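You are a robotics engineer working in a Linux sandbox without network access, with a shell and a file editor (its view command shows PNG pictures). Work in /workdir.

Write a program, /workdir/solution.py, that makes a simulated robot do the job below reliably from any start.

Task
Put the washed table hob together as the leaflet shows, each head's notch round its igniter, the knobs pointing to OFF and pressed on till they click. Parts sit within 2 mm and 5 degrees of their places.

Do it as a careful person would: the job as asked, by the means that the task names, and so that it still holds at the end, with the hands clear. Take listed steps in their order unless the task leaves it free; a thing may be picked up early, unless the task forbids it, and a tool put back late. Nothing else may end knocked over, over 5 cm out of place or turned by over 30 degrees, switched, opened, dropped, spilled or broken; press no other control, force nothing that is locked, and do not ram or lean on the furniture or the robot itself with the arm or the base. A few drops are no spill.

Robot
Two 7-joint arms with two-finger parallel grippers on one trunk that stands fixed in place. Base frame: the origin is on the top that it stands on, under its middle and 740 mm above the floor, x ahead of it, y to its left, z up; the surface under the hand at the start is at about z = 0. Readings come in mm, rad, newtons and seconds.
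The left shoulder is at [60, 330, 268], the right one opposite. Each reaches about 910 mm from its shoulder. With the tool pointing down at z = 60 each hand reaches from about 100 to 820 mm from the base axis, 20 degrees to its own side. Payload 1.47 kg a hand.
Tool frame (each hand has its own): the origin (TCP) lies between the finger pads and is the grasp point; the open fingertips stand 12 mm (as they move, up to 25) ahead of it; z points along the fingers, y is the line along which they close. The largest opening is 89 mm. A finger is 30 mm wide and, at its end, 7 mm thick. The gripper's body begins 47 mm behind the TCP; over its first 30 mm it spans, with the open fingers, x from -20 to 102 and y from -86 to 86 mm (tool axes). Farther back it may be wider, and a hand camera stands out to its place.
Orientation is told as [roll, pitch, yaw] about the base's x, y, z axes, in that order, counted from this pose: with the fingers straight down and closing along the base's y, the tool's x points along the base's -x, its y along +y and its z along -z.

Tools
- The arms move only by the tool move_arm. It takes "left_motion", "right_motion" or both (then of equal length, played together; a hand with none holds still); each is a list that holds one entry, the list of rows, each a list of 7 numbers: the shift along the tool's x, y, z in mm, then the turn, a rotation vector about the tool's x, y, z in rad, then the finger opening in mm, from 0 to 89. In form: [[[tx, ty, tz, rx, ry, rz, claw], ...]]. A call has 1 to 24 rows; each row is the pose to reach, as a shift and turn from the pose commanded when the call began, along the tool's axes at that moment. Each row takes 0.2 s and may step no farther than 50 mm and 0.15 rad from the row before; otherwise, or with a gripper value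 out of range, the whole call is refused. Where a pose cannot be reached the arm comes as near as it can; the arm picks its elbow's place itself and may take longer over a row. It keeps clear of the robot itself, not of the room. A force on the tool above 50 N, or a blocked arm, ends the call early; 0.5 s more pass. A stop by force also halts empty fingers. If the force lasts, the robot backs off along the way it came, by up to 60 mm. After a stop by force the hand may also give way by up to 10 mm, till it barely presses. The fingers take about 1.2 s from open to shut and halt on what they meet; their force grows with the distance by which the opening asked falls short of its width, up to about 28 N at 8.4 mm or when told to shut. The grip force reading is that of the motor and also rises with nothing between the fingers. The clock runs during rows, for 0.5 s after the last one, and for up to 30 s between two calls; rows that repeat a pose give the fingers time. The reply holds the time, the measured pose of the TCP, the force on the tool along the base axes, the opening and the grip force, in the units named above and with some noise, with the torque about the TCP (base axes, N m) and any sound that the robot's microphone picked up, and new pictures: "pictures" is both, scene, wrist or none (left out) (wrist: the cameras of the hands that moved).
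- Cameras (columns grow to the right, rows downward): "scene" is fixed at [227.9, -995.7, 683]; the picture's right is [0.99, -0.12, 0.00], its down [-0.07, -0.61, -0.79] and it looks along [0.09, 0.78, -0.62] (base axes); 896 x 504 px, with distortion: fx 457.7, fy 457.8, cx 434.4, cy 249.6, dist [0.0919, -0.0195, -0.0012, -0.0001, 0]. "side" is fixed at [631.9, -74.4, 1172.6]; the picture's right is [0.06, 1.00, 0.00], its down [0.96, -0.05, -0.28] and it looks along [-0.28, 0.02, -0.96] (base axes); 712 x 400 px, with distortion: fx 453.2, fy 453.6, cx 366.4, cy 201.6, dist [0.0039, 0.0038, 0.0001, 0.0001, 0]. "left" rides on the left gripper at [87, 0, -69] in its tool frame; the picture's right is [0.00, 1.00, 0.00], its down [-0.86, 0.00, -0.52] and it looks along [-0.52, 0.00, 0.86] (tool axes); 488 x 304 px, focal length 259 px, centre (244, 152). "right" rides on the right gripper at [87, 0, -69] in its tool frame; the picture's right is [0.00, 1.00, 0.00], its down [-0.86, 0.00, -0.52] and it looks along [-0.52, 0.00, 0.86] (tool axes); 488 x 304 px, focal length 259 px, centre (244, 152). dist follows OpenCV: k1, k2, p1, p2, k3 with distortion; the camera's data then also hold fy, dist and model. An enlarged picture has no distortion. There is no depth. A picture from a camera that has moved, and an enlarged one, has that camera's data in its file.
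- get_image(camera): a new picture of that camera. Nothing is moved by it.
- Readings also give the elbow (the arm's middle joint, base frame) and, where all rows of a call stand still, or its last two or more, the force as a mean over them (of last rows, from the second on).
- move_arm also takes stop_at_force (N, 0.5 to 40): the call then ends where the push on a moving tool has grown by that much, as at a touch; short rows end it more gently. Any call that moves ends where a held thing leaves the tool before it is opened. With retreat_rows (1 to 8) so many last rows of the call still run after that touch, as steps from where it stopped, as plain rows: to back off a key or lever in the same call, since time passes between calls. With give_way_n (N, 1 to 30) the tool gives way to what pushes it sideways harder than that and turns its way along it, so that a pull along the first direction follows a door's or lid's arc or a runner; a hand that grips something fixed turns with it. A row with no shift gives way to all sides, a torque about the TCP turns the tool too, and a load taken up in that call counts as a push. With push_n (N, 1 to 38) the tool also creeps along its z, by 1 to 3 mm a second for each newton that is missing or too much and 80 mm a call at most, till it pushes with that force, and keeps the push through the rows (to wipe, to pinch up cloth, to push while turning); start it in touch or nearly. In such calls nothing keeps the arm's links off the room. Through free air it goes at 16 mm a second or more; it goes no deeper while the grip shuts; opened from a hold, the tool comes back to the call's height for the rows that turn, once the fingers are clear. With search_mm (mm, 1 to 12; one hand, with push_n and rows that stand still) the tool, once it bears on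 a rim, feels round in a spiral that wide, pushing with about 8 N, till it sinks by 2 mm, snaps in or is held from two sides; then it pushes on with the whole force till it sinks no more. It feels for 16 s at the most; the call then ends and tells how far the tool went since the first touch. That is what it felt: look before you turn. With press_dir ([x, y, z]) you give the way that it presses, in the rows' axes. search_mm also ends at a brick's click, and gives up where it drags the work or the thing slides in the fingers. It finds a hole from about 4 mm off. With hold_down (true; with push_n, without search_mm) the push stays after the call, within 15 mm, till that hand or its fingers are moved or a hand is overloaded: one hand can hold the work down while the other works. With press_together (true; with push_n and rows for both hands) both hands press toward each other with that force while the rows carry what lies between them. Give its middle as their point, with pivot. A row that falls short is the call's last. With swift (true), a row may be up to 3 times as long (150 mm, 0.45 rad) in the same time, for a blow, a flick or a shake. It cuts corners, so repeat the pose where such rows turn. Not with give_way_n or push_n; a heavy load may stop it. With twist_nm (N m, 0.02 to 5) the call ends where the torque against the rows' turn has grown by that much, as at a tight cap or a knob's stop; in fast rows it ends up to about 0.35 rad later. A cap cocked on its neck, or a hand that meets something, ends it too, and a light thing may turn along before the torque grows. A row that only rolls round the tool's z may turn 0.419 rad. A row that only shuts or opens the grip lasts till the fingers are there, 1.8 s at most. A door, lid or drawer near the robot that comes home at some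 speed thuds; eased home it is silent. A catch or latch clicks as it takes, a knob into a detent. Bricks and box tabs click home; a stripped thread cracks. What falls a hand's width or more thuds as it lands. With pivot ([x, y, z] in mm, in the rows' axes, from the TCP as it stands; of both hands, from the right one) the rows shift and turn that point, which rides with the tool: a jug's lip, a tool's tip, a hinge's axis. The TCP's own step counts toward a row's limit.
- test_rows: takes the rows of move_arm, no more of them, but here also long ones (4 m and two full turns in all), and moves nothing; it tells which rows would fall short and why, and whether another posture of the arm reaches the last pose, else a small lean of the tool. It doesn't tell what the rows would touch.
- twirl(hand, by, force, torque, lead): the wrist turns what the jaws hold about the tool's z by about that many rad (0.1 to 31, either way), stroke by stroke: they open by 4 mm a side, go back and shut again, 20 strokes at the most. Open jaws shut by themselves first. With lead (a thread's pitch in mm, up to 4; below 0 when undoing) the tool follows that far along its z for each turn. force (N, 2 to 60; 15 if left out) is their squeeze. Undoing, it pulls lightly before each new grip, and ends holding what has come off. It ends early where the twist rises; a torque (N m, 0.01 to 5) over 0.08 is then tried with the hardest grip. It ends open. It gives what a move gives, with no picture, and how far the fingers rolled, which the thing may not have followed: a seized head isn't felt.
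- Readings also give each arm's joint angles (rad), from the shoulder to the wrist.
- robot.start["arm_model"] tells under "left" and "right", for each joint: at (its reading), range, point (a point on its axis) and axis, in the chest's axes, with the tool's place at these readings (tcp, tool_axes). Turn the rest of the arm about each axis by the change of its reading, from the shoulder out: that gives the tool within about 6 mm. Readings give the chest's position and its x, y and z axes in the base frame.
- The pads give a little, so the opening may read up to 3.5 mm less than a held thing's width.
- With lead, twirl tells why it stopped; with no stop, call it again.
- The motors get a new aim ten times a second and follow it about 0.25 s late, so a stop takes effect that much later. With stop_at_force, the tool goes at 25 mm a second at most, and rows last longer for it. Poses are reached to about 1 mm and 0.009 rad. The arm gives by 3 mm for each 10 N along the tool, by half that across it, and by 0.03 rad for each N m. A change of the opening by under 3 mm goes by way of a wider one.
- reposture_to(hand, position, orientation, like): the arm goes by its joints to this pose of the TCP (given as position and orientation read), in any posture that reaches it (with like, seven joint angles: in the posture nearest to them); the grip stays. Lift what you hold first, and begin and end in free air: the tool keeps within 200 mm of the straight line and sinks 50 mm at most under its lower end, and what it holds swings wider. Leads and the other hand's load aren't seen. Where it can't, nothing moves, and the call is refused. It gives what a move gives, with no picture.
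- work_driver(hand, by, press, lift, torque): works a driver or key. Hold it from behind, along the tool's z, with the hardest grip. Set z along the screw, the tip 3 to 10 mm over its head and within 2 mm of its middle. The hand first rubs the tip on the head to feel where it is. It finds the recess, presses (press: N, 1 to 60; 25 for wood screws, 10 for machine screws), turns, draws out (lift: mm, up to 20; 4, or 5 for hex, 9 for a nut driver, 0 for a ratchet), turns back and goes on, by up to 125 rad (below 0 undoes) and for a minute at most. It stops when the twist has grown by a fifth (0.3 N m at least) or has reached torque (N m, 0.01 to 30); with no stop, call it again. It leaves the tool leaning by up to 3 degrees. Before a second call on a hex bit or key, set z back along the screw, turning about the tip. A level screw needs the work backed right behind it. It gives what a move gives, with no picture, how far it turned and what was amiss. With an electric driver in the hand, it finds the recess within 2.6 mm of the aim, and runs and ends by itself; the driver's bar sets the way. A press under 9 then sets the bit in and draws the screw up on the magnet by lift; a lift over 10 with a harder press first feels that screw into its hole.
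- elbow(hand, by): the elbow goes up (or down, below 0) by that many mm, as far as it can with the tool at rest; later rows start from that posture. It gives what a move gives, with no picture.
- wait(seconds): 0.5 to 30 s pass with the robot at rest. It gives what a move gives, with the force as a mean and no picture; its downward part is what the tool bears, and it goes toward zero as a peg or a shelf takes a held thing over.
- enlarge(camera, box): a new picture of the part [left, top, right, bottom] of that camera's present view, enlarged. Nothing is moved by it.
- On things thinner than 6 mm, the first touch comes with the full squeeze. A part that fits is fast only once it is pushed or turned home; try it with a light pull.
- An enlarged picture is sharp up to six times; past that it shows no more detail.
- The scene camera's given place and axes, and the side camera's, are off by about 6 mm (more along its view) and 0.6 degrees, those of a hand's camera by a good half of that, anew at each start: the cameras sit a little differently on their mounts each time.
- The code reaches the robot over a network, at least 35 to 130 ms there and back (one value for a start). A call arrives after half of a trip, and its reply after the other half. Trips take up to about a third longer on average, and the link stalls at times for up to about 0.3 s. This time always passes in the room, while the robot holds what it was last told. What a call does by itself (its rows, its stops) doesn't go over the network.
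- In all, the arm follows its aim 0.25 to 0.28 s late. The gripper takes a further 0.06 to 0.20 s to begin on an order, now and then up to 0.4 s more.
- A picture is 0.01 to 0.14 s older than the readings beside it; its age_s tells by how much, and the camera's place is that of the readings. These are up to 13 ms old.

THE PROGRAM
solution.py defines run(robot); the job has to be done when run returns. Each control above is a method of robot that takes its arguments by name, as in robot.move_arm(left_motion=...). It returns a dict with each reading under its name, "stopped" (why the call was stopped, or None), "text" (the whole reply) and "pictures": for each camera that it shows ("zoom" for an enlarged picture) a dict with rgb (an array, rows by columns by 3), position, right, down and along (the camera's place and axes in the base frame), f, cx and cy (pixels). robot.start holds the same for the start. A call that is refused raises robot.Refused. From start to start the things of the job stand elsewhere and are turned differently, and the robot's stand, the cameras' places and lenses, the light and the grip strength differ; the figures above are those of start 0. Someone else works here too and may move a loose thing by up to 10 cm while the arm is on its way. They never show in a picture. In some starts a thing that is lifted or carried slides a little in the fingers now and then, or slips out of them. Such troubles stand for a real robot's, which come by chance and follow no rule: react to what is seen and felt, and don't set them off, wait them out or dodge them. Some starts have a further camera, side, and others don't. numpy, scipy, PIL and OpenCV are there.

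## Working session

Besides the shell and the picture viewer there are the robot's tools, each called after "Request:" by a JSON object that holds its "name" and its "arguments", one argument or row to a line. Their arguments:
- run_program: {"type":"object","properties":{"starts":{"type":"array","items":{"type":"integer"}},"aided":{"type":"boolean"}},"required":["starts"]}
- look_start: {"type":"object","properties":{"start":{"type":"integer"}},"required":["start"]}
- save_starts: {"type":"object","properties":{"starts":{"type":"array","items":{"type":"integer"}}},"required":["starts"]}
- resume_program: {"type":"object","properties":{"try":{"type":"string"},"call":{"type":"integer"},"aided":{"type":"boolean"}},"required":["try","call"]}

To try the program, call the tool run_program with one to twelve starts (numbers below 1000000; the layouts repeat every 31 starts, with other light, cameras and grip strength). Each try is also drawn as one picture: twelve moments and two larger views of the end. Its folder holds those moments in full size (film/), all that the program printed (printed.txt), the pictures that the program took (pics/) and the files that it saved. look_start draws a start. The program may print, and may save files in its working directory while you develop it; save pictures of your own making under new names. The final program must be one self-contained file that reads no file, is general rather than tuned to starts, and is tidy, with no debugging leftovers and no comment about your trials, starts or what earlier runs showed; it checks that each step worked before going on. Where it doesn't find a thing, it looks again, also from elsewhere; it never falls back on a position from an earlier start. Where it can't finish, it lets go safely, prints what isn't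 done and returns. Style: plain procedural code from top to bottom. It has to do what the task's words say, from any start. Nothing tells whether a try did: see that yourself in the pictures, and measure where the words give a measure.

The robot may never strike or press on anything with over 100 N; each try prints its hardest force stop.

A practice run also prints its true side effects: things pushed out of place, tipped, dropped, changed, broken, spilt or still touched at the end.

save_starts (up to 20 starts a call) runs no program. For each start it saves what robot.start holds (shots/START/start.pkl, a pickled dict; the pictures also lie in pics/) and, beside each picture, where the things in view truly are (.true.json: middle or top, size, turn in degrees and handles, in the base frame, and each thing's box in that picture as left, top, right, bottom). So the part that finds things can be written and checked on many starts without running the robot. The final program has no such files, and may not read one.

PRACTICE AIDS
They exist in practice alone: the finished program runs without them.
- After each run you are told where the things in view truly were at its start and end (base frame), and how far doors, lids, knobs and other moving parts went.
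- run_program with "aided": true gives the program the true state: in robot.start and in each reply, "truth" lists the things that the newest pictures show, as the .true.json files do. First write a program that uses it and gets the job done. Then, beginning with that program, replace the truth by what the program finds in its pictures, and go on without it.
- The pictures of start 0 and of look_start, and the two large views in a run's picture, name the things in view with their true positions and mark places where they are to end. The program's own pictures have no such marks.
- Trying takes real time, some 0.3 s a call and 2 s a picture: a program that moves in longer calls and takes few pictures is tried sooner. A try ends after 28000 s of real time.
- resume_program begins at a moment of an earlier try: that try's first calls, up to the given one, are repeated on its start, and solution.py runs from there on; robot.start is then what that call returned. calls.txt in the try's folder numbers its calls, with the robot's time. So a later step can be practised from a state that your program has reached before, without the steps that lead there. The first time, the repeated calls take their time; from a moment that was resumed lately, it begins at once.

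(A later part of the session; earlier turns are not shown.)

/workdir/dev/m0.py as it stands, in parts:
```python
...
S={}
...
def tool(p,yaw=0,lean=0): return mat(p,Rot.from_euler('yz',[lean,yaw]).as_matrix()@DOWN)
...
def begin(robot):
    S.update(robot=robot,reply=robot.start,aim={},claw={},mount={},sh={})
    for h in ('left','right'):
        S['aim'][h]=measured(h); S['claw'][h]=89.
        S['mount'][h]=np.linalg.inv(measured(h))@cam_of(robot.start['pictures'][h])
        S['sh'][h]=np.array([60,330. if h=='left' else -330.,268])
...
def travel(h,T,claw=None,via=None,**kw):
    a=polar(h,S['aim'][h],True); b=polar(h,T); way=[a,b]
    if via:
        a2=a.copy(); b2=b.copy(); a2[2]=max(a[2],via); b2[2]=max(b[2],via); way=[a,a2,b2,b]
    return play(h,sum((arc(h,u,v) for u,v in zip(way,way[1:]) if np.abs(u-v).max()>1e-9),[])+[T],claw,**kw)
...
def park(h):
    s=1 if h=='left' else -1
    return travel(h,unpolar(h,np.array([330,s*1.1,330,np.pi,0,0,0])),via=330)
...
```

View /workdir/view/a.png

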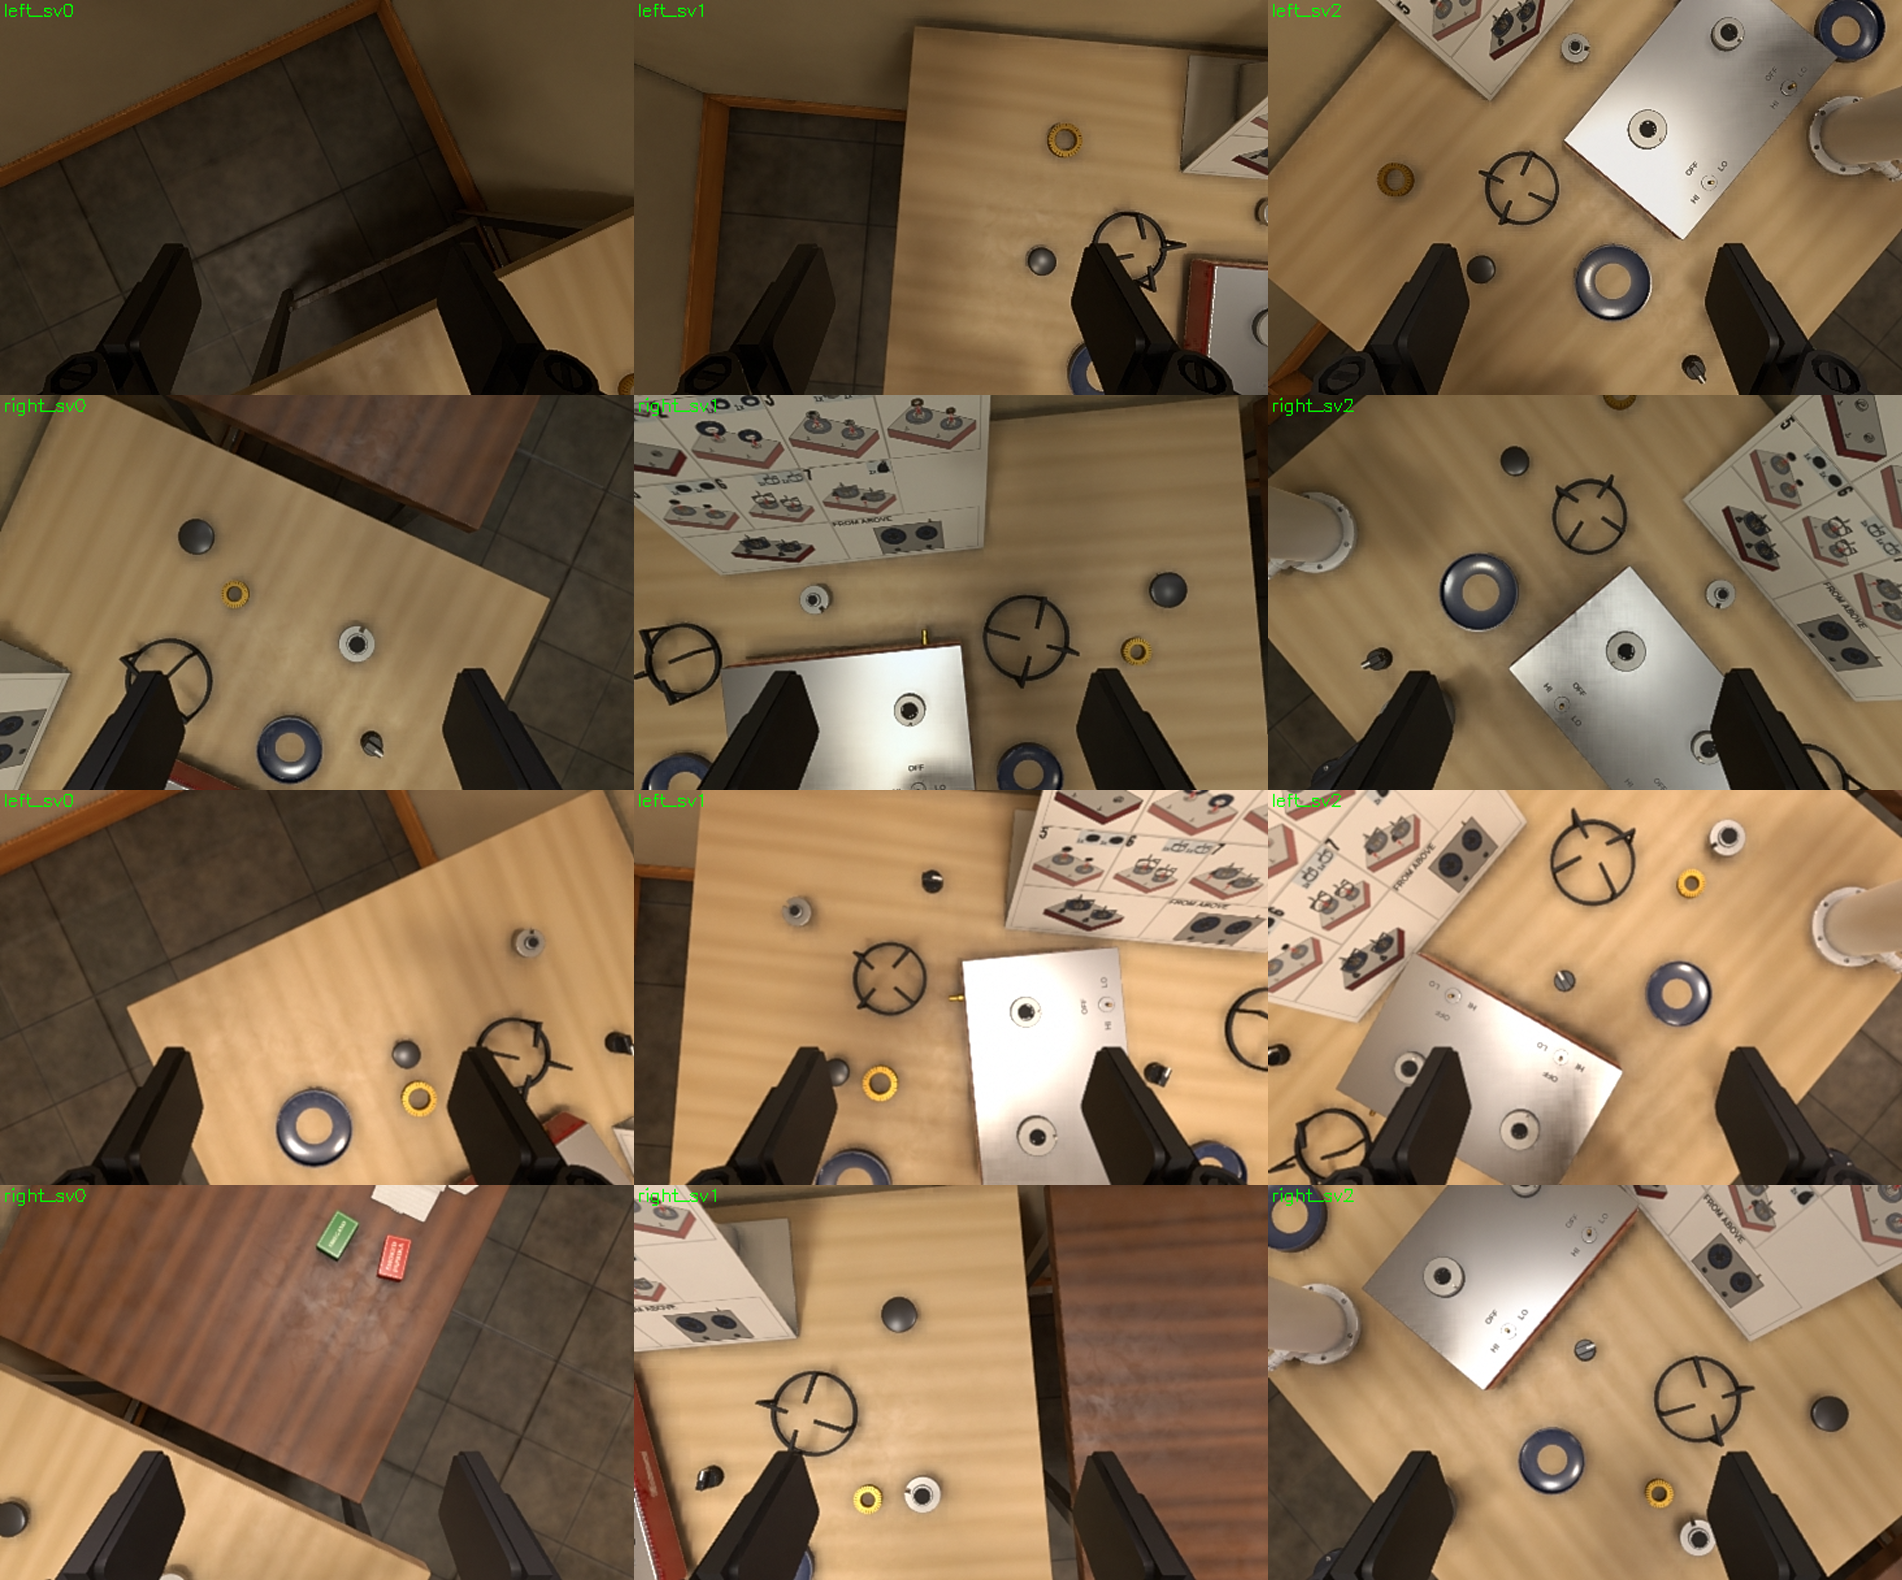

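```bash
cd /workdir; cat dev/m0.py > solution.py; cat >> solution.py <<'E'
def test(h,Ts):
    inv=np.linalg.inv(S['aim'][h]); rows=[]
    for T in Ts:
        D=inv@T; rows.append([*map(float,D[:3,3]),*map(float,Rot.from_matrix(D[:3,:3]).as_rotvec()),60.])
    t=S['robot'].test_rows(**{h+'_motion':[rows]})['text']
    return t.replace('right hand would fall short: ','').replace('left hand would fall short: ','').replace(' of the arm','').replace(' the last pose','')[:150]
def P(h,r,az,z,rel,lean): 
    a=np.radians(az); return tool(S['sh'][h]*[1,1,0]+[r*np.cos(a),r*np.sin(a),z],a+np.radians(rel),np.radians(lean))
def run(robot):
    begin(robot); park('left'); h='right'
    travel(h,P(h,330,-50,200,180,0))
    for z in (30,110):
      for lean in (0,-10,-20,-30):
        rs=list(range(280,70,-10)); print('near z',z,'lean',lean,test(h,[P(h,r,-50,z,180,lean) for r in rs]))
    for rel in (25,90,270,335):
        travel(h,P(h,330,-50,200,rel,0))
        rs=list(range(280,70,-10)); print('near z 30 rel',rel,test(h,[P(h,r,-50,30,rel,0) for r in rs]))
        print('near z 130 rel',rel,test(h,[P(h,r,-50,130,rel,0) for r in rs]))
    for rel in (180,25):
      travel(h,P(h,500,30,200,rel,0))
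      for z in (30,130,220):
        rs=list(range(640,800,10)); print('far z',z,'rel',rel,test(h,[P(h,r,30,z,rel,0) for r in rs]))
    print('rel',test(h,[P(h,500,30,200,25-5*k,0) for k in range(1,20)]))
    print('low rel',test(h,[P(h,300,30,30,25-5*k,0) for k in range(1,20)]))
    travel(h,P(h,500,60,200,180,0))
    for yaw in (180,130,230):
        print('to left base yaw',yaw,test(h,[tool([330-10*k,270,110],np.radians(yaw)) for k in range(22)]))
    print('to post',test(h,[tool([330-15*k,0,30],np.radians(180)) for k in range(22)]))
    print('to post high',test(h,[tool([330-15*k,0,230],np.radians(180)) for k in range(22)]))
    print('post side',test(h,[tool([330,0,230],np.radians(180)),tool([150,-100,230],np.radians(230))]+[tool([10,-120+10*k,30],np.radians(270)) for k in range(12)]))
    print('beyond post',test(h,[tool([330,114,230],np.radians(180))]+[tool([200-15*k,114,30],np.radians(180)) for k in range(20)]))
E
```

```text
(no output)
```

Request:
{"name": "run_program", "arguments": {
  "starts": [0]
}}

```text
start 0: the program ran to its end; ended at 47 s after 43 calls; force stops 0; side effects: none; picture: runs/009_start0/film.png
truly, at the start (base frame, mm): table hob body middle [277.0, -73.0, 40.0], turned -2.0 degrees; large spill dish middle [256.0, 232.0, 8.0], turned 64.0 degrees; large burner head middle [220.0, -599.0, 12.0], turned 9.0 degrees; large flame ring middle [327.0, 387.0, 6.0], turned 126.0 degrees; large burner cap middle [524.0, -576.0, 8.0], turned 88.0 degrees; large pan support middle [416.0, -390.0, 28.0], turned -54.0 degrees; small spill dish middle [210.0, -299.0, 8.0], turned 7.0 degrees; small burner head middle [428.0, 359.0, 12.0], turned -54.0 degrees; small flame ring middle [274.0, -444.0, 6.0], turned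 66.0 degrees; small burner cap middle [214.0, 364.0, 8.0], turned 88.0 degrees; small pan support middle [442.0, 185.0, 28.0], turned -117.0 degrees; hob knob middle [675.0, 128.0, 14.0], turned -32.0 degrees; hob knob middle [614.0, -528.0, 14.0], turned 142.0 degrees; table hob leaflet middle [657.0, -225.0, 133.0], turned -82.0 degrees
truly, at the end (base frame, mm): table hob body middle [277.0, -73.0, 40.0], turned -2.0 degrees; large spill dish middle [256.0, 232.0, 8.0], turned 64.0 degrees; large burner head middle [220.0, -599.0, 12.0], turned 9.0 degrees; large flame ring middle [327.0, 387.0, 6.0], turned 126.0 degrees; large burner cap middle [524.0, -576.0, 8.0], turned 88.0 degrees; large pan support middle [416.0, -390.0, 28.0], turned -54.0 degrees; small spill dish middle [210.0, -299.0, 8.0], turned 7.0 degrees; small burner head middle [428.0, 359.0, 12.0], turned -54.0 degrees; small flame ring middle [274.0, -444.0, 6.0], turned 66.0 degrees; small burner cap middle [214.0, 364.0, 8.0], turned 88.0 degrees; small pan support middle [442.0, 185.0, 28.0], turned -117.0 degrees; hob knob middle [675.0, 128.0, 14.0], turned -32.0 degrees; hob knob middle [614.0, -528.0, 14.0], turned 142.0 degrees
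; short by 8.0 mm and 0.0 rad; no clear posture reaches fro
near z 130 rel 335 row 14, 15, 16, 17, 18, 19, 20, 21 (row 14: the arm would meet the robot's body; short by 9.0 mm and 0.0 rad; no clear posture reaches from here)
far z 30 rel 180 row 10, 11, 12, 13, 14, 15, 16 (row 10: the arm is stretched; short by 5.0 mm and 0.0 rad; no clear posture reaches from here)
far z 130 rel 180 row 9, 10, 11, 12, 13, 14, 15, 16 (row 9: the arm is stretched; short by 4.0 mm and 0.0 rad; no clear posture reaches from here; it does with the tool
far z 220 rel 180 row 7, 8, 9, 10, 11, 12, 13, 14, 15, 16 (row 7: the arm is stretched; short by 6.0 mm and 0.0 rad; no clear posture reaches from here)
far z 30 rel 25 row 10, 11, 12, 13, 14, 15, 16 (row 10: the arm is stretched; short by 5.0 mm and 0.0 rad; no clear posture reaches from here)
far z 130 rel 25 row 9, 10, 11, 12, 13, 14, 15, 16 (row 9: the arm is stretched; short by 4.0 mm and 0.0 rad; no clear posture reaches from here)
far z 220 rel 25 row 7, 8, 9, 10, 11, 12, 13, 14, 15, 16 (row 7: the arm is stretched; short by 7.0 mm and 0.0 rad; no clear posture reaches from here)
rel row 15, 16, 17, 18, 19 (row 15: joint 7 at its end (1 is at the shoulder); short by 0.0 mm and 0.105 rad; another posture reaches)
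low rel row 16, 17, 18, 19 (row 16: joint 7 at its end (1 is at the shoulder); short by 0.0 mm and 0.087 rad; another posture reaches)
to left base yaw 180 row 16, 17, 18, 19, 20, 21, 22 (row 16: the arm would meet the other arm; short by 4.0 mm and 0.0 rad; no clear posture reaches from here)
to left base yaw 130 row 16, 17, 18, 19, 20, 21, 22 (row 16: the arm would meet the other arm; short by 7.0 mm and 0.0 rad; no clear posture reaches from here)
to left base yaw 230 row 15, 16, 17, 18, 19, 20, 21, 22 (row 15: the arm would meet the robot's body; short by 7.0 mm and 0.0 rad; no clear posture reaches from here)
to post row 19, 20, 21, 22 (row 19: the arm would meet the robot's body; short by 12.0 mm and 0.0 rad; no clear posture reaches from here)
to post high row 22 (row 22: the arm would meet the robot's body; short by 6.0 mm and 0.0 rad; no clear posture reaches from here; it does with the tool turned by 
post side row 3, 4, 5, 6, 7, 8, 9, 10, 11, 12, 13, 14 (row 3: the arm would meet the robot's body; short by 14.0 mm and 0.035 rad; no clear posture reaches from
beyond post row 14, 15, 16, 17, 18, 19, 20, 21 (row 14: the arm would meet the robot's body; short by 4.0 mm and 0.0 rad; another posture reaches)
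```

```bash
cd /workdir; head -c 1800 runs/009_start0/printed.txt
```

```text
near z 30 lean 0 row 12, 13, 14, 15, 16, 17, 18, 19, 20, 21 (row 12: joint 4 at its end (1 is at the shoulder); short by 11.0 mm and 0.0 rad; no clear posture reaches 
near z 30 lean -10 row 16, 17, 18, 19, 20, 21 (row 16: the arm would meet the robot's body; short by 6.0 mm and 0.0 rad; no clear posture reaches from here)
near z 30 lean -20 row 20, 21 (row 20: the arm would meet the robot's body; short by 7.0 mm and 0.0 rad; no clear posture reaches from here)
near z 30 lean -30 row 21 (row 21: the arm would meet the robot's body; short by 6.0 mm and 0.0 rad; no clear posture reaches from here; it does with the tool turned by 
near z 110 lean 0 row 17, 18, 19, 20, 21 (row 17: joint 2, 4 at its end (1 is at the shoulder); short by 11.0 mm and 0.0 rad; no clear posture reaches from here; it doe
near z 110 lean -10 row 19, 20, 21 (row 19: the arm would meet the robot's body; short by 10.0 mm and 0.0 rad; no clear posture reaches from here; it does with the tool t
near z 110 lean -20 row 21 (row 21: the arm would meet the robot's body; short by 13.0 mm and 0.0 rad; no clear posture reaches from here; it does with the tool turned by
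near z 110 lean -30 every row is in reach
near z 30 rel 25 row 10, 11, 12, 13, 14, 15, 16, 17, 18, 19, 20, 21 (row 10: joint 4, 7 at its end (1 is at the shoulder); short by 11.0 mm and 0.0 rad; no clear postu
near z 130 rel 25 row 14, 15, 16, 17, 18, 19, 20, 21 (row 14: the arm would meet the robot's body; short by 9.0 mm and 0.0 rad; no clear posture reaches from here)
near z 30 rel 90 row 12, 13, 14, 15, 16, 17, 18, 19, 20, 21 (row 12: joint 4 at its end (1 is at the shoulder); short by 11.0 mm and 0.0 rad; no clear posture reaches 
near z 130 rel 90 row 14, 15, 16, 17, 18, 19, 20, 21 (row 14: the arm would meet the robot's body; short by 8.0
```

```bash
cd /workdir && ls . dev runs view | head -120 && cat dev/m0.py && cat solution.py | head -80
```

```text
.:
dev
pics
runs
shots
solution.py
start0
view

dev:
hobpar.json
hobpar2.json
lib0.py
m0.py
meas.py
meas_hob.py
meas_hob2.py
meas_parts.py
mont.py
ortho.py
pk.py
tab.py

runs:
003_start1
004_start0
005_start0
006_start0
007_start0
008_start0
008_start1
008_start10
008_start11
008_start2
008_start3
008_start4
008_start5
008_start6
008_start7
008_start8
008_start9
009_start0

view:
Lcap.png
Ldish.png
Lhead.png
Lring.png
Lsup.png
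Sdish.png
Shead.png
Sring.png
Ssup.png
a.png
b.png
knob.png
import numpy as np, cv2, pickle, time
from scipy.spatial.transform import Rotation as Rot
DOWN=np.diag([-1.,1.,-1.]); TAU=2*np.pi
S={}
def mat(p=(0,0,0),R=np.eye(3)):
    T=np.eye(4); T[:3,:3]=R; T[:3,3]=p; return T
def rz(a): return Rot.from_euler('z',a).as_matrix()
def tool(p,yaw=0,lean=0): return mat(p,Rot.from_euler('yz',[lean,yaw]).as_matrix()@DOWN)
def heading(T): return np.arctan2(-T[0,1],T[1,1])
def measured(h):
    r=S['reply']; return mat(r[h+'_position'],Rot.from_euler('xyz',r[h+'_orientation']).as_matrix()@DOWN)
def cam_of(pic): return mat(pic['position'],Rot.from_matrix(np.c_[pic['right'],pic['down'],pic['along']]).as_matrix())
def begin(robot):
    S.update(robot=robot,reply=robot.start,aim={},claw={},mount={},sh={})
    for h in ('left','right'):
        S['aim'][h]=measured(h); S['claw'][h]=89.
        S['mount'][h]=np.linalg.inv(measured(h))@cam_of(robot.start['pictures'][h])
        S['sh'][h]=np.array([60,330. if h=='left' else -330.,268])
def play(h,poses,claw=None,**kw):
    if claw is not None: S['claw'][h]=float(claw)
    for i in range(0,len(poses),24):
        rows=[]; inv=np.linalg.inv(S['aim'][h])
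        for T in poses[i:i+24]:
            D=inv@T; rows.append([*map(float,D[:3,3]),*map(float,Rot.from_matrix(D[:3,:3]).as_rotvec()),S['claw'][h]])
        k=dict(kw)
        if i+24<len(poses): k.pop('pictures',None)
        r=S['reply']=S['robot'].move_arm(**{h+'_motion':[rows]},**k)
        S['aim'][h]=poses[i:i+24][-1]
        if r['stopped'] or np.linalg.norm(measured(h)[:3,3]-S['aim'][h][:3,3])>2.5:
            print('resync',r['stopped'],np.round(measured(h)[:3,3]-S['aim'][h][:3,3],1))
            S['aim'][h]=measured(h)
        if r['stopped']: break
    return r
def polar(h,T,now=False):
    d=T[:3,3]-S['sh'][h]; az=np.arctan2(d[1],d[0]); y=heading(T)
    rel=(y-az)%TAU
    if now:
        j7=S['reply'][h+'_joint angles'][6]; e=np.pi+(j7 if h=='left' else -j7)
        rel+=TAU*np.round((e-rel)/TAU)
    tilt=Rot.from_matrix(rz(-y)@T[:3,:3]@DOWN).as_rotvec()
    return np.array([np.hypot(d[0],d[1]),az,T[2,3],rel,*tilt])
def unpolar(h,q):
    return mat([S['sh'][h][0]+q[0]*np.cos(q[1]),S['sh'][h][1]+q[0]*np.sin(q[1]),q[2]],rz(q[1]+q[3])@Rot.from_rotvec(q[4:]).as_matrix()@DOWN)
def arc(h,a,b):
    n=int(np.ceil(max(np.linalg.norm([b[0]-a[0],max(a[0],b[0])*(b[1]-a[1]),b[2]-a[2]])/46,np.linalg.norm([b[1]+b[3]-a[1]-a[3],*(b[4:]-a[4:])])/.14,1)))
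    return [unpolar(h,a+(b-a)*k/n) for k in range(1,n+1)]
def travel(h,T,claw=None,via=None,**kw):
    a=polar(h,S['aim'][h],True); b=polar(h,T); way=[a,b]
    if via:
        a2=a.copy(); b2=b.copy(); a2[2]=max(a[2],via); b2[2]=max(b[2],via); way=[a,a2,b2,b]
    return play(h,sum((arc(h,u,v) for u,v in zip(way,way[1:]) if np.abs(u-v).max()>1e-9),[])+[T],claw,**kw)
def line(h,T,claw=None,step=40,rest=1,**kw):
    A=S['aim'][h]; d=T[:3,3]-A[:3,3]; rv=Rot.from_matrix(T[:3,:3]@A[:3,:3].T).as_rotvec()
    n=int(np.ceil(max(np.linalg.norm(d)/step,np.linalg.norm(rv)/.14,1)))
    return play(h,[mat(A[:3,3]+d*k/n,Rot.from_rotvec(rv*k/n).as_matrix()@A[:3,:3]) for k in range(1,n+1)]+[T]*rest,claw,**kw)
def eye(h,P,dist,tilt,rel):
    """tool pose with the camera dist from P, looking at it tilt off the vertical"""
    d=np.array(P)-S['sh'][h]; yaw=np.arctan2(d[1],d[0])+rel
    T=tool([0,0,0],yaw,np.radians(31.04)-tilt); C=T@S['mount'][h]
    T[:3,3]=np.array(P)-dist*C[:3,2]-C[:3,3]; return T
def zoom(h,P,half,name=None):
    C=measured(h)@S['mount'][h]; q=C[:3,:3].T@(np.array(P)-C[:3,3]); f=S['robot'].start['pictures'][h]['f']
    u,v,hh=244+f*q[0]/q[2],152+f*q[1]/q[2],min(f*half/q[2],152)
    u=np.clip(u,1.605*hh,488-1.605*hh); v=np.clip(v,hh,304-hh)
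    pic=S['robot'].enlarge(camera=h,box=[int(round(x)) for x in (u-1.6*hh,v-hh,u+1.6*hh,v+hh)])['pictures']['zoom']
    if name: keep(name,h,pic)
    return pic
def keep(name,h,pic):
    pic=dict(pic,hand=h,tool=measured(h),width=S['reply'][h+'_width'],mount=S['mount'][h]); pickle.dump(pic,open(name+'.pkl','wb'))
def park(h):
    s=1 if h=='left' else -1
    return travel(h,unpolar(h,np.array([330,s*1.1,330,np.pi,0,0,0])),via=330)
def truth(name,k=0):
    return [t for t in S['robot'].start['truth'] if t['name']==name][k]
import numpy as np, cv2, pickle, time
from scipy.spatial.transform import Rotation as Rot
DOWN=np.diag([-1.,1.,-1.]); TAU=2*np.pi
S={}
def mat(p=(0,0,0),R=np.eye(3)):
    T=np.eye(4); T[:3,:3]=R; T[:3,3]=p; return T
def rz(a): return Rot.from_euler('z',a).as_matrix()
def tool(p,yaw=0,lean=0): return mat(p,Rot.from_euler('yz',[lean,yaw]).as_matrix()@DOWN)
def heading(T): return np.arctan2(-T[0,1],T[1,1])
def measured(h):
    r=S['reply']; return mat(r[h+'_position'],Rot.from_euler('xyz',r[h+'_orientation']).as_matrix()@DOWN)
def cam_of(pic): return mat(pic['position'],Rot.from_matrix(np.c_[pic['right'],pic['down'],pic['along']]).as_matrix())
def begin(robot):
    S.update(robot=robot,reply=robot.start,aim={},claw={},mount={},sh={})
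    for h in ('left','right'):
        S['aim'][h]=measured(h); S['claw'][h]=89.
        S['mount'][h]=np.linalg.inv(measured(h))@cam_of(robot.start['pictures'][h])
        S['sh'][h]=np.array([60,330. if h=='left' else -330.,268])
def play(h,poses,claw=None,**kw):
    if claw is not None: S['claw'][h]=float(claw)
    for i in range(0,len(poses),24):
        rows=[]; inv=np.linalg.inv(S['aim'][h])
        for T in poses[i:i+24]:
            D=inv@T; rows.append([*map(float,D[:3,3]),*map(float,Rot.from_matrix(D[:3,:3]).as_rotvec()),S['claw'][h]])
        k=dict(kw)
        if i+24<len(poses): k.pop('pictures',None)
        r=S['reply']=S['robot'].move_arm(**{h+'_motion':[rows]},**k)
        S['aim'][h]=poses[i:i+24][-1]
        if r['stopped'] or np.linalg.norm(measured(h)[:3,3]-S['aim'][h][:3,3])>2.5:
            print('resync',r['stopped'],np.round(measured(h)[:3,3]-S['aim'][h][:3,3],1))
            S['aim'][h]=measured(h)
        if r['stopped']: break
    return r
def polar(h,T,now=False):
    d=T[:3,3]-S['sh'][h]; az=np.arctan2(d[1],d[0]); y=heading(T)
    rel=(y-az)%TAU
    if now:
        j7=S['reply'][h+'_joint angles'][6]; e=np.pi+(j7 if h=='left' else -j7)
        rel+=TAU*np.round((e-rel)/TAU)
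    tilt=Rot.from_matrix(rz(-y)@T[:3,:3]@DOWN).as_rotvec()
    return np.array([np.hypot(d[0],d[1]),az,T[2,3],rel,*tilt])
def unpolar(h,q):
    return mat([S['sh'][h][0]+q[0]*np.cos(q[1]),S['sh'][h][1]+q[0]*np.sin(q[1]),q[2]],rz(q[1]+q[3])@Rot.from_rotvec(q[4:]).as_matrix()@DOWN)
def arc(h,a,b):
    n=int(np.ceil(max(np.linalg.norm([b[0]-a[0],max(a[0],b[0])*(b[1]-a[1]),b[2]-a[2]])/46,np.linalg.norm([b[1]+b[3]-a[1]-a[3],*(b[4:]-a[4:])])/.14,1)))
    return [unpolar(h,a+(b-a)*k/n) for k in range(1,n+1)]
def travel(h,T,claw=None,via=None,**kw):
    a=polar(h,S['aim'][h],True); b=polar(h,T); way=[a,b]
    if via:
        a2=a.copy(); b2=b.copy(); a2[2]=max(a[2],via); b2[2]=max(b[2],via); way=[a,a2,b2,b]
    return play(h,sum((arc(h,u,v) for u,v in zip(way,way[1:]) if np.abs(u-v).max()>1e-9),[])+[T],claw,**kw)
def line(h,T,claw=None,step=40,rest=1,**kw):
    A=S['aim'][h]; d=T[:3,3]-A[:3,3]; rv=Rot.from_matrix(T[:3,:3]@A[:3,:3].T).as_rotvec()
    n=int(np.ceil(max(np.linalg.norm(d)/step,np.linalg.norm(rv)/.14,1)))
    return play(h,[mat(A[:3,3]+d*k/n,Rot.from_rotvec(rv*k/n).as_matrix()@A[:3,:3]) for k in range(1,n+1)]+[T]*rest,claw,**kw)
def eye(h,P,dist,tilt,rel):
    """tool pose with the camera dist from P, looking at it tilt off the vertical"""
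    d=np.array(P)-S['sh'][h]; yaw=np.arctan2(d[1],d[0])+rel
    T=tool([0,0,0],yaw,np.radians(31.04)-tilt); C=T@S['mount'][h]
    T[:3,3]=np.array(P)-dist*C[:3,2]-C[:3,3]; return T
def zoom(h,P,half,name=None):
    C=measured(h)@S['mount'][h]; q=C[:3,:3].T@(np.array(P)-C[:3,3]); f=S['robot'].start['pictures'][h]['f']
    u,v,hh=244+f*q[0]/q[2],152+f*q[1]/q[2],min(f*half/q[2],152)
    u=np.clip(u,1.605*hh,488-1.605*hh); v=np.clip(v,hh,304-hh)
    pic=S['robot'].enlarge(camera=h,box=[int(round(x)) for x in (u-1.6*hh,v-hh,u+1.6*hh,v+hh)])['pictures']['zoom']
    if name: keep(name,h,pic)
    return pic
def keep(name,h,pic):
    pic=dict(pic,hand=h,tool=measured(h),width=S['reply'][h+'_width'],mount=S['mount'][h]); pickle.dump(pic,open(name+'.pkl','wb'))
def park(h):
    s=1 if h=='left' else -1
    return travel(h,unpolar(h,np.array([330,s*1.1,330,np.pi,0,0,0])),via=330)
def truth(name,k=0):
    return [t for t in S['robot'].start['truth'] if t['name']==name][k]
def test(h,Ts):
    inv=np.linalg.inv(S['aim'][h]); rows=[]
    for T in Ts:
        D=inv@T; rows.append([*map(float,D[:3,3]),*map(float,Rot.from_matrix(D[:3,:3]).as_rotvec()),60.])
    t=S['robot'].test_rows(**{h+'_motion':[rows]})['text']
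    return t.replace('right hand would fall short: ','').replace('left hand would fall short: ','').replace(' of the arm','').replace(' the last pose','')[:150]
```

```bash
cd /workdir && cat dev/meas.py && cat dev/tab.py && cat dev/pk.py && cat dev/mont.py && cat dev/hobpar2.json
```

```text
import sys,pickle,numpy as np,cv2,glob
sys.path.insert(0,'/workdir/dev')
from m0 import *
from mont import mont
from scipy.optimize import least_squares
from scipy.ndimage import map_coordinates
def load(f):
    v=pickle.load(open(f,'rb')); v['cam']=cam_of(v); v['name']=f.split('/')[-1][:-4]
    v['img']=cv2.GaussianBlur(v['rgb'].astype('f4'),(0,0),.7); return v
def hoop(r,z,x=0,y=0,n=72,a0=0,a1=TAU):
    a=a0+(np.arange(n)+.5)/n*(a1-a0)
    return np.c_[x+r*np.cos(a),y+r*np.sin(a),np.full(n,z),-np.sin(a),np.cos(a),np.zeros(n)]
def rod(a,b,n=8):
    a=np.array(a,float);b=np.array(b,float);t=(np.arange(n)+.5)[:,None]/n
    return np.c_[a+(b-a)*t,np.tile((b-a)/np.linalg.norm(b-a),(n,1))]
def fixT(c): return mat(c[:3],Rot.from_rotvec(np.array(c[3:])/200).as_matrix())
def pr(v,C,P):
    q=(P-C[:3,3])@C[:3,:3]; return q[...,:2]/q[...,2:]*v['f']+[v['cx']-.5,v['cy']-.5]
def hidden(P,c,solids,boxes=()):
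    d=c-P; d/=np.linalg.norm(d,axis=1)[:,None]; Q=P[:,None]+d[:,None]*np.r_[.6,np.arange(1,70,1.)][None,:,None]
    h=np.zeros(len(P),bool)
    for x,y,r0,r1,z0,z1 in solids:
        r=np.hypot(Q[...,0]-x,Q[...,1]-y); h|=((r>r0+.1)&(r<r1-.1)&(Q[...,2]>z0+.1)&(Q[...,2]<z1-.1)).any(1)
    for a,lo,hi in boxes:
        q=Q@rz(a); h|=((q>np.array(lo)+.1)&(q<np.array(hi)-.1)).all(2).any(1)
    return h
def fingers(v,P):
    Ti=np.linalg.inv(v['tool']); q=P@Ti[:3,:3].T+Ti[:3,3]; c=v['mount'][:3,3]
    Q=c+(q-c)[:,None]*(np.linspace(50,135,40)[None,:,None]/np.linalg.norm(q-c,axis=1)[:,None,None])
    return ((abs(Q[...,0])<21)&(abs(Q[...,1])>v['width']/2-6)&(abs(Q[...,1])<v['width']/2+30)&(Q[...,2]<18)).any(1)
def bundle(views,model,par,free,reach=(3,1.5,1,.6,.5),draw=None,cols=4):
    """par: dict with x,y,yaw and <hand>0..5"""
    def geo(p,v):
        E,so,bx=model(p); O=mat([p['x'],p['y'],0],rz(np.radians(p['yaw'])))
        return E,so,bx,O,np.linalg.inv(O)@v['cam']@fixT([p[v['hand']+str(i)] for i in range(6)])
    for rc in reach:
        obs=[]
        for v in views:
            E,so,bx,O,C=geo(par,v); u=pr(v,C,E[:,:3]); t=pr(v,C,E[:,:3]+.1*E[:,3:])-u
            n=np.c_[-t[:,1],t[:,0]]/np.linalg.norm(t,axis=1)[:,None]
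            ok=(u>4).all(1)&(u<[483,299]).all(1)&~hidden(E[:,:3],C[:3,3],so,bx)&~fingers(v,E[:,:3]@O[:3,:3].T+O[:3,3])
            ppm=v['f']/np.median(((E[:,:3]-C[:3,3])@C[:3,2])[ok]) if ok.any() else 1
            L=max(rc*ppm,1.5); s=np.arange(-L-1,L+1.01,.25)
            G=u[:,None]+n[:,None]*s[None,:,None]; pf=0
            for k in (-1,0,1):
                H=G+k*np.c_[n[:,1],-n[:,0]][:,None]
                pf=pf+cv2.remap(v['img'],H[...,0].astype('f4'),H[...,1].astype('f4'),cv2.INTER_CUBIC)/3
            g=np.linalg.norm(pf[:,4:]-pf[:,:-4],axis=2); s=s[2:-2]
            pk=np.zeros_like(g,bool); pk[:,1:-1]=(g[:,1:-1]>=g[:,2:])&(g[:,1:-1]>g[:,:-2])
            sc=np.sqrt(g)*pk*np.exp(-.5*(s/L*1.3)**2); j=sc.argmax(1); i=np.arange(len(j))
            ok&=(g[i,j]>4)&(sc[i,j]>0)
            obs.append((v,ok,(u+n*s[j][:,None])[ok],n[ok],ppm,u))
        def res(x):
            p=dict(par,**dict(zip(free,x))); out=[]
            E,so,bx=model(p); Oi=np.linalg.inv(mat([p['x'],p['y'],0],rz(np.radians(p['yaw']))))
            for v,ok,m,n,ppm,_ in obs:
                C=Oi@v['cam']@fixT([p[v['hand']+str(i)] for i in range(6)]); out.append(((pr(v,C,E[ok,:3])-m)*n).sum(1)/np.hypot(1,.12*ppm))
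            return np.r_[np.concatenate(out),.05*(x-x0)]
        x0=np.array([par[k] for k in free],float)
        r=least_squares(res,x0,loss='cauchy',f_scale=max(.4,rc/2),max_nfev=12); par.update(zip(free,map(float,r.x)))
    print('median px',np.median(abs(r.fun)).round(3),len(r.fun),{k:round(par[k],2) for k in free})
    if draw:
        ims=[]
        for v,ok,m,n,ppm,u in obs:
            E,so,bx,O,C=geo(par,v); u=pr(v,C,E[:,:3]); im=cv2.resize(v['rgb'][:,:,::-1],None,fx=2,fy=2,interpolation=cv2.INTER_CUBIC)
            vis=~hidden(E[:,:3],C[:3,3],so,bx)
            for q,o in zip(u[vis],ok[vis]):
                if abs(q).max()<2000: cv2.circle(im,tuple(np.round((q+.5)*2*4-2).astype(int)),4,(0,255,0) if o else (0,0,255),-1,cv2.LINE_AA,2)
            ims.append(im if 'hob' in v['name'] and 'knob' not in v['name'] else im[:,140:-140])
        if cols>0: mont(ims,draw,cols,min(1,1900/cols/ims[0].shape[1]))
    return par,obs
def load5(n):
    v=load(f'/workdir/runs/005_start0/{n}.pkl'); m=pickle.load(open('/workdir/runs/007_start0/right_hob0.pkl','rb'))['mount']
    v.update(hand='right',mount=m,tool=v['cam']@np.linalg.inv(m),width=89); return v
import json,glob,pickle,numpy as np
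for s in range(31):
    th={}
    st=pickle.load(open(f'shots/{s}/start.pkl','rb'))
    d=json.load(open(f'shots/{s}/pics/000_scene.true.json'))
    print('==',s,list(st['pictures'].keys()),st['left_position'],st['right_position'],st['chest position'], st['pictures']['scene']['position'], len(d['things']))
    print('   ', ' | '.join(f"{t['name'].replace('table ','').replace('large','L').replace('small','S').replace('burner ','').replace('spill ','').replace('flame ','').replace('pan ','')} {t['centre'][0]:.0f},{t['centre'][1]:.0f} y{t['yaw']:.0f} s{t['size'][0]:.0f}" + (f" T{t['tilt']}" if t['tilt'] else '') for t in d['things']))
import sys,pickle,cv2,os
sys.path.insert(0,'/workdir/dev')
from mont import mont
ims=[]
for f in sys.argv[4:]:
    im=pickle.load(open(f,'rb'))['rgb'][:,:,::-1].copy(); cv2.putText(im,os.path.basename(f)[:-4],(2,12),0,.45,(0,255,0)); ims.append(im)
mont(ims,sys.argv[1],int(sys.argv[2]),float(sys.argv[3]))
import sys,cv2,numpy as np
def mont(files,out,cols=2,scale=1.0):
    ims=[cv2.imread(f) if isinstance(f,str) else f for f in files]
    ims=[cv2.resize(i,None,fx=scale,fy=scale,interpolation=cv2.INTER_CUBIC if scale>1 else cv2.INTER_AREA) for i in ims]
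    h=max(i.shape[0] for i in ims);w=max(i.shape[1] for i in ims)
    rows=(len(ims)+cols-1)//cols
    M=np.zeros((rows*h,cols*w,3),np.uint8)
    for k,i in enumerate(ims):
        M[(k//cols)*h:(k//cols)*h+i.shape[0],(k%cols)*w:(k%cols)*w+i.shape[1]]=i
    cv2.imwrite(out,M)
if __name__=='__main__':
    mont(sys.argv[4:],sys.argv[1],int(sys.argv[2]),float(sys.argv[3]))
{"x": 275.4381023011508, "y": -83.96267154942133, "yaw": -1.815898818093264, "w": 343.94881162630077, "d": 223.4349938835789, "top": 62, "Lx": -85, "Ly": 30, "Sx": 92, "Sy": 30, "LR": 27.9529771797224, "SR": 22.440473614610656, "zs": 72, "ch": 1.960011255385459, "chz": 2.1585180285239094, "bo": 12.47963867034963, "rt": 1.5070287145796137, "zi": 79.80556751157135, "Li": 23.60980762660047, "Si": 18.03831634170152, "Lkx": -85, "Lky": -87, "Skx": 92, "Sky": -87, "rd": 10.84852916961775, "zd": 64.54363887584063, "rp": 2.2759567482331597, "zp": 76.9374536076242, "rp0": 2.817123810657598, "left0": -1.0272429749025598, "left1": 2.2495406606254753, "left2": -5.2173992574646535, "left3": -0.49930959150779114, "left4": 0.9584707712769227, "left5": 0.663021969305129, "right0": -1.552756251669941, "right1": -2.5132941689506043, "right2": -0.427418730833493, "right3": 0.9295647508226884, "right4": -0.45178730612454976, "right5": -1.51434982555815}
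```

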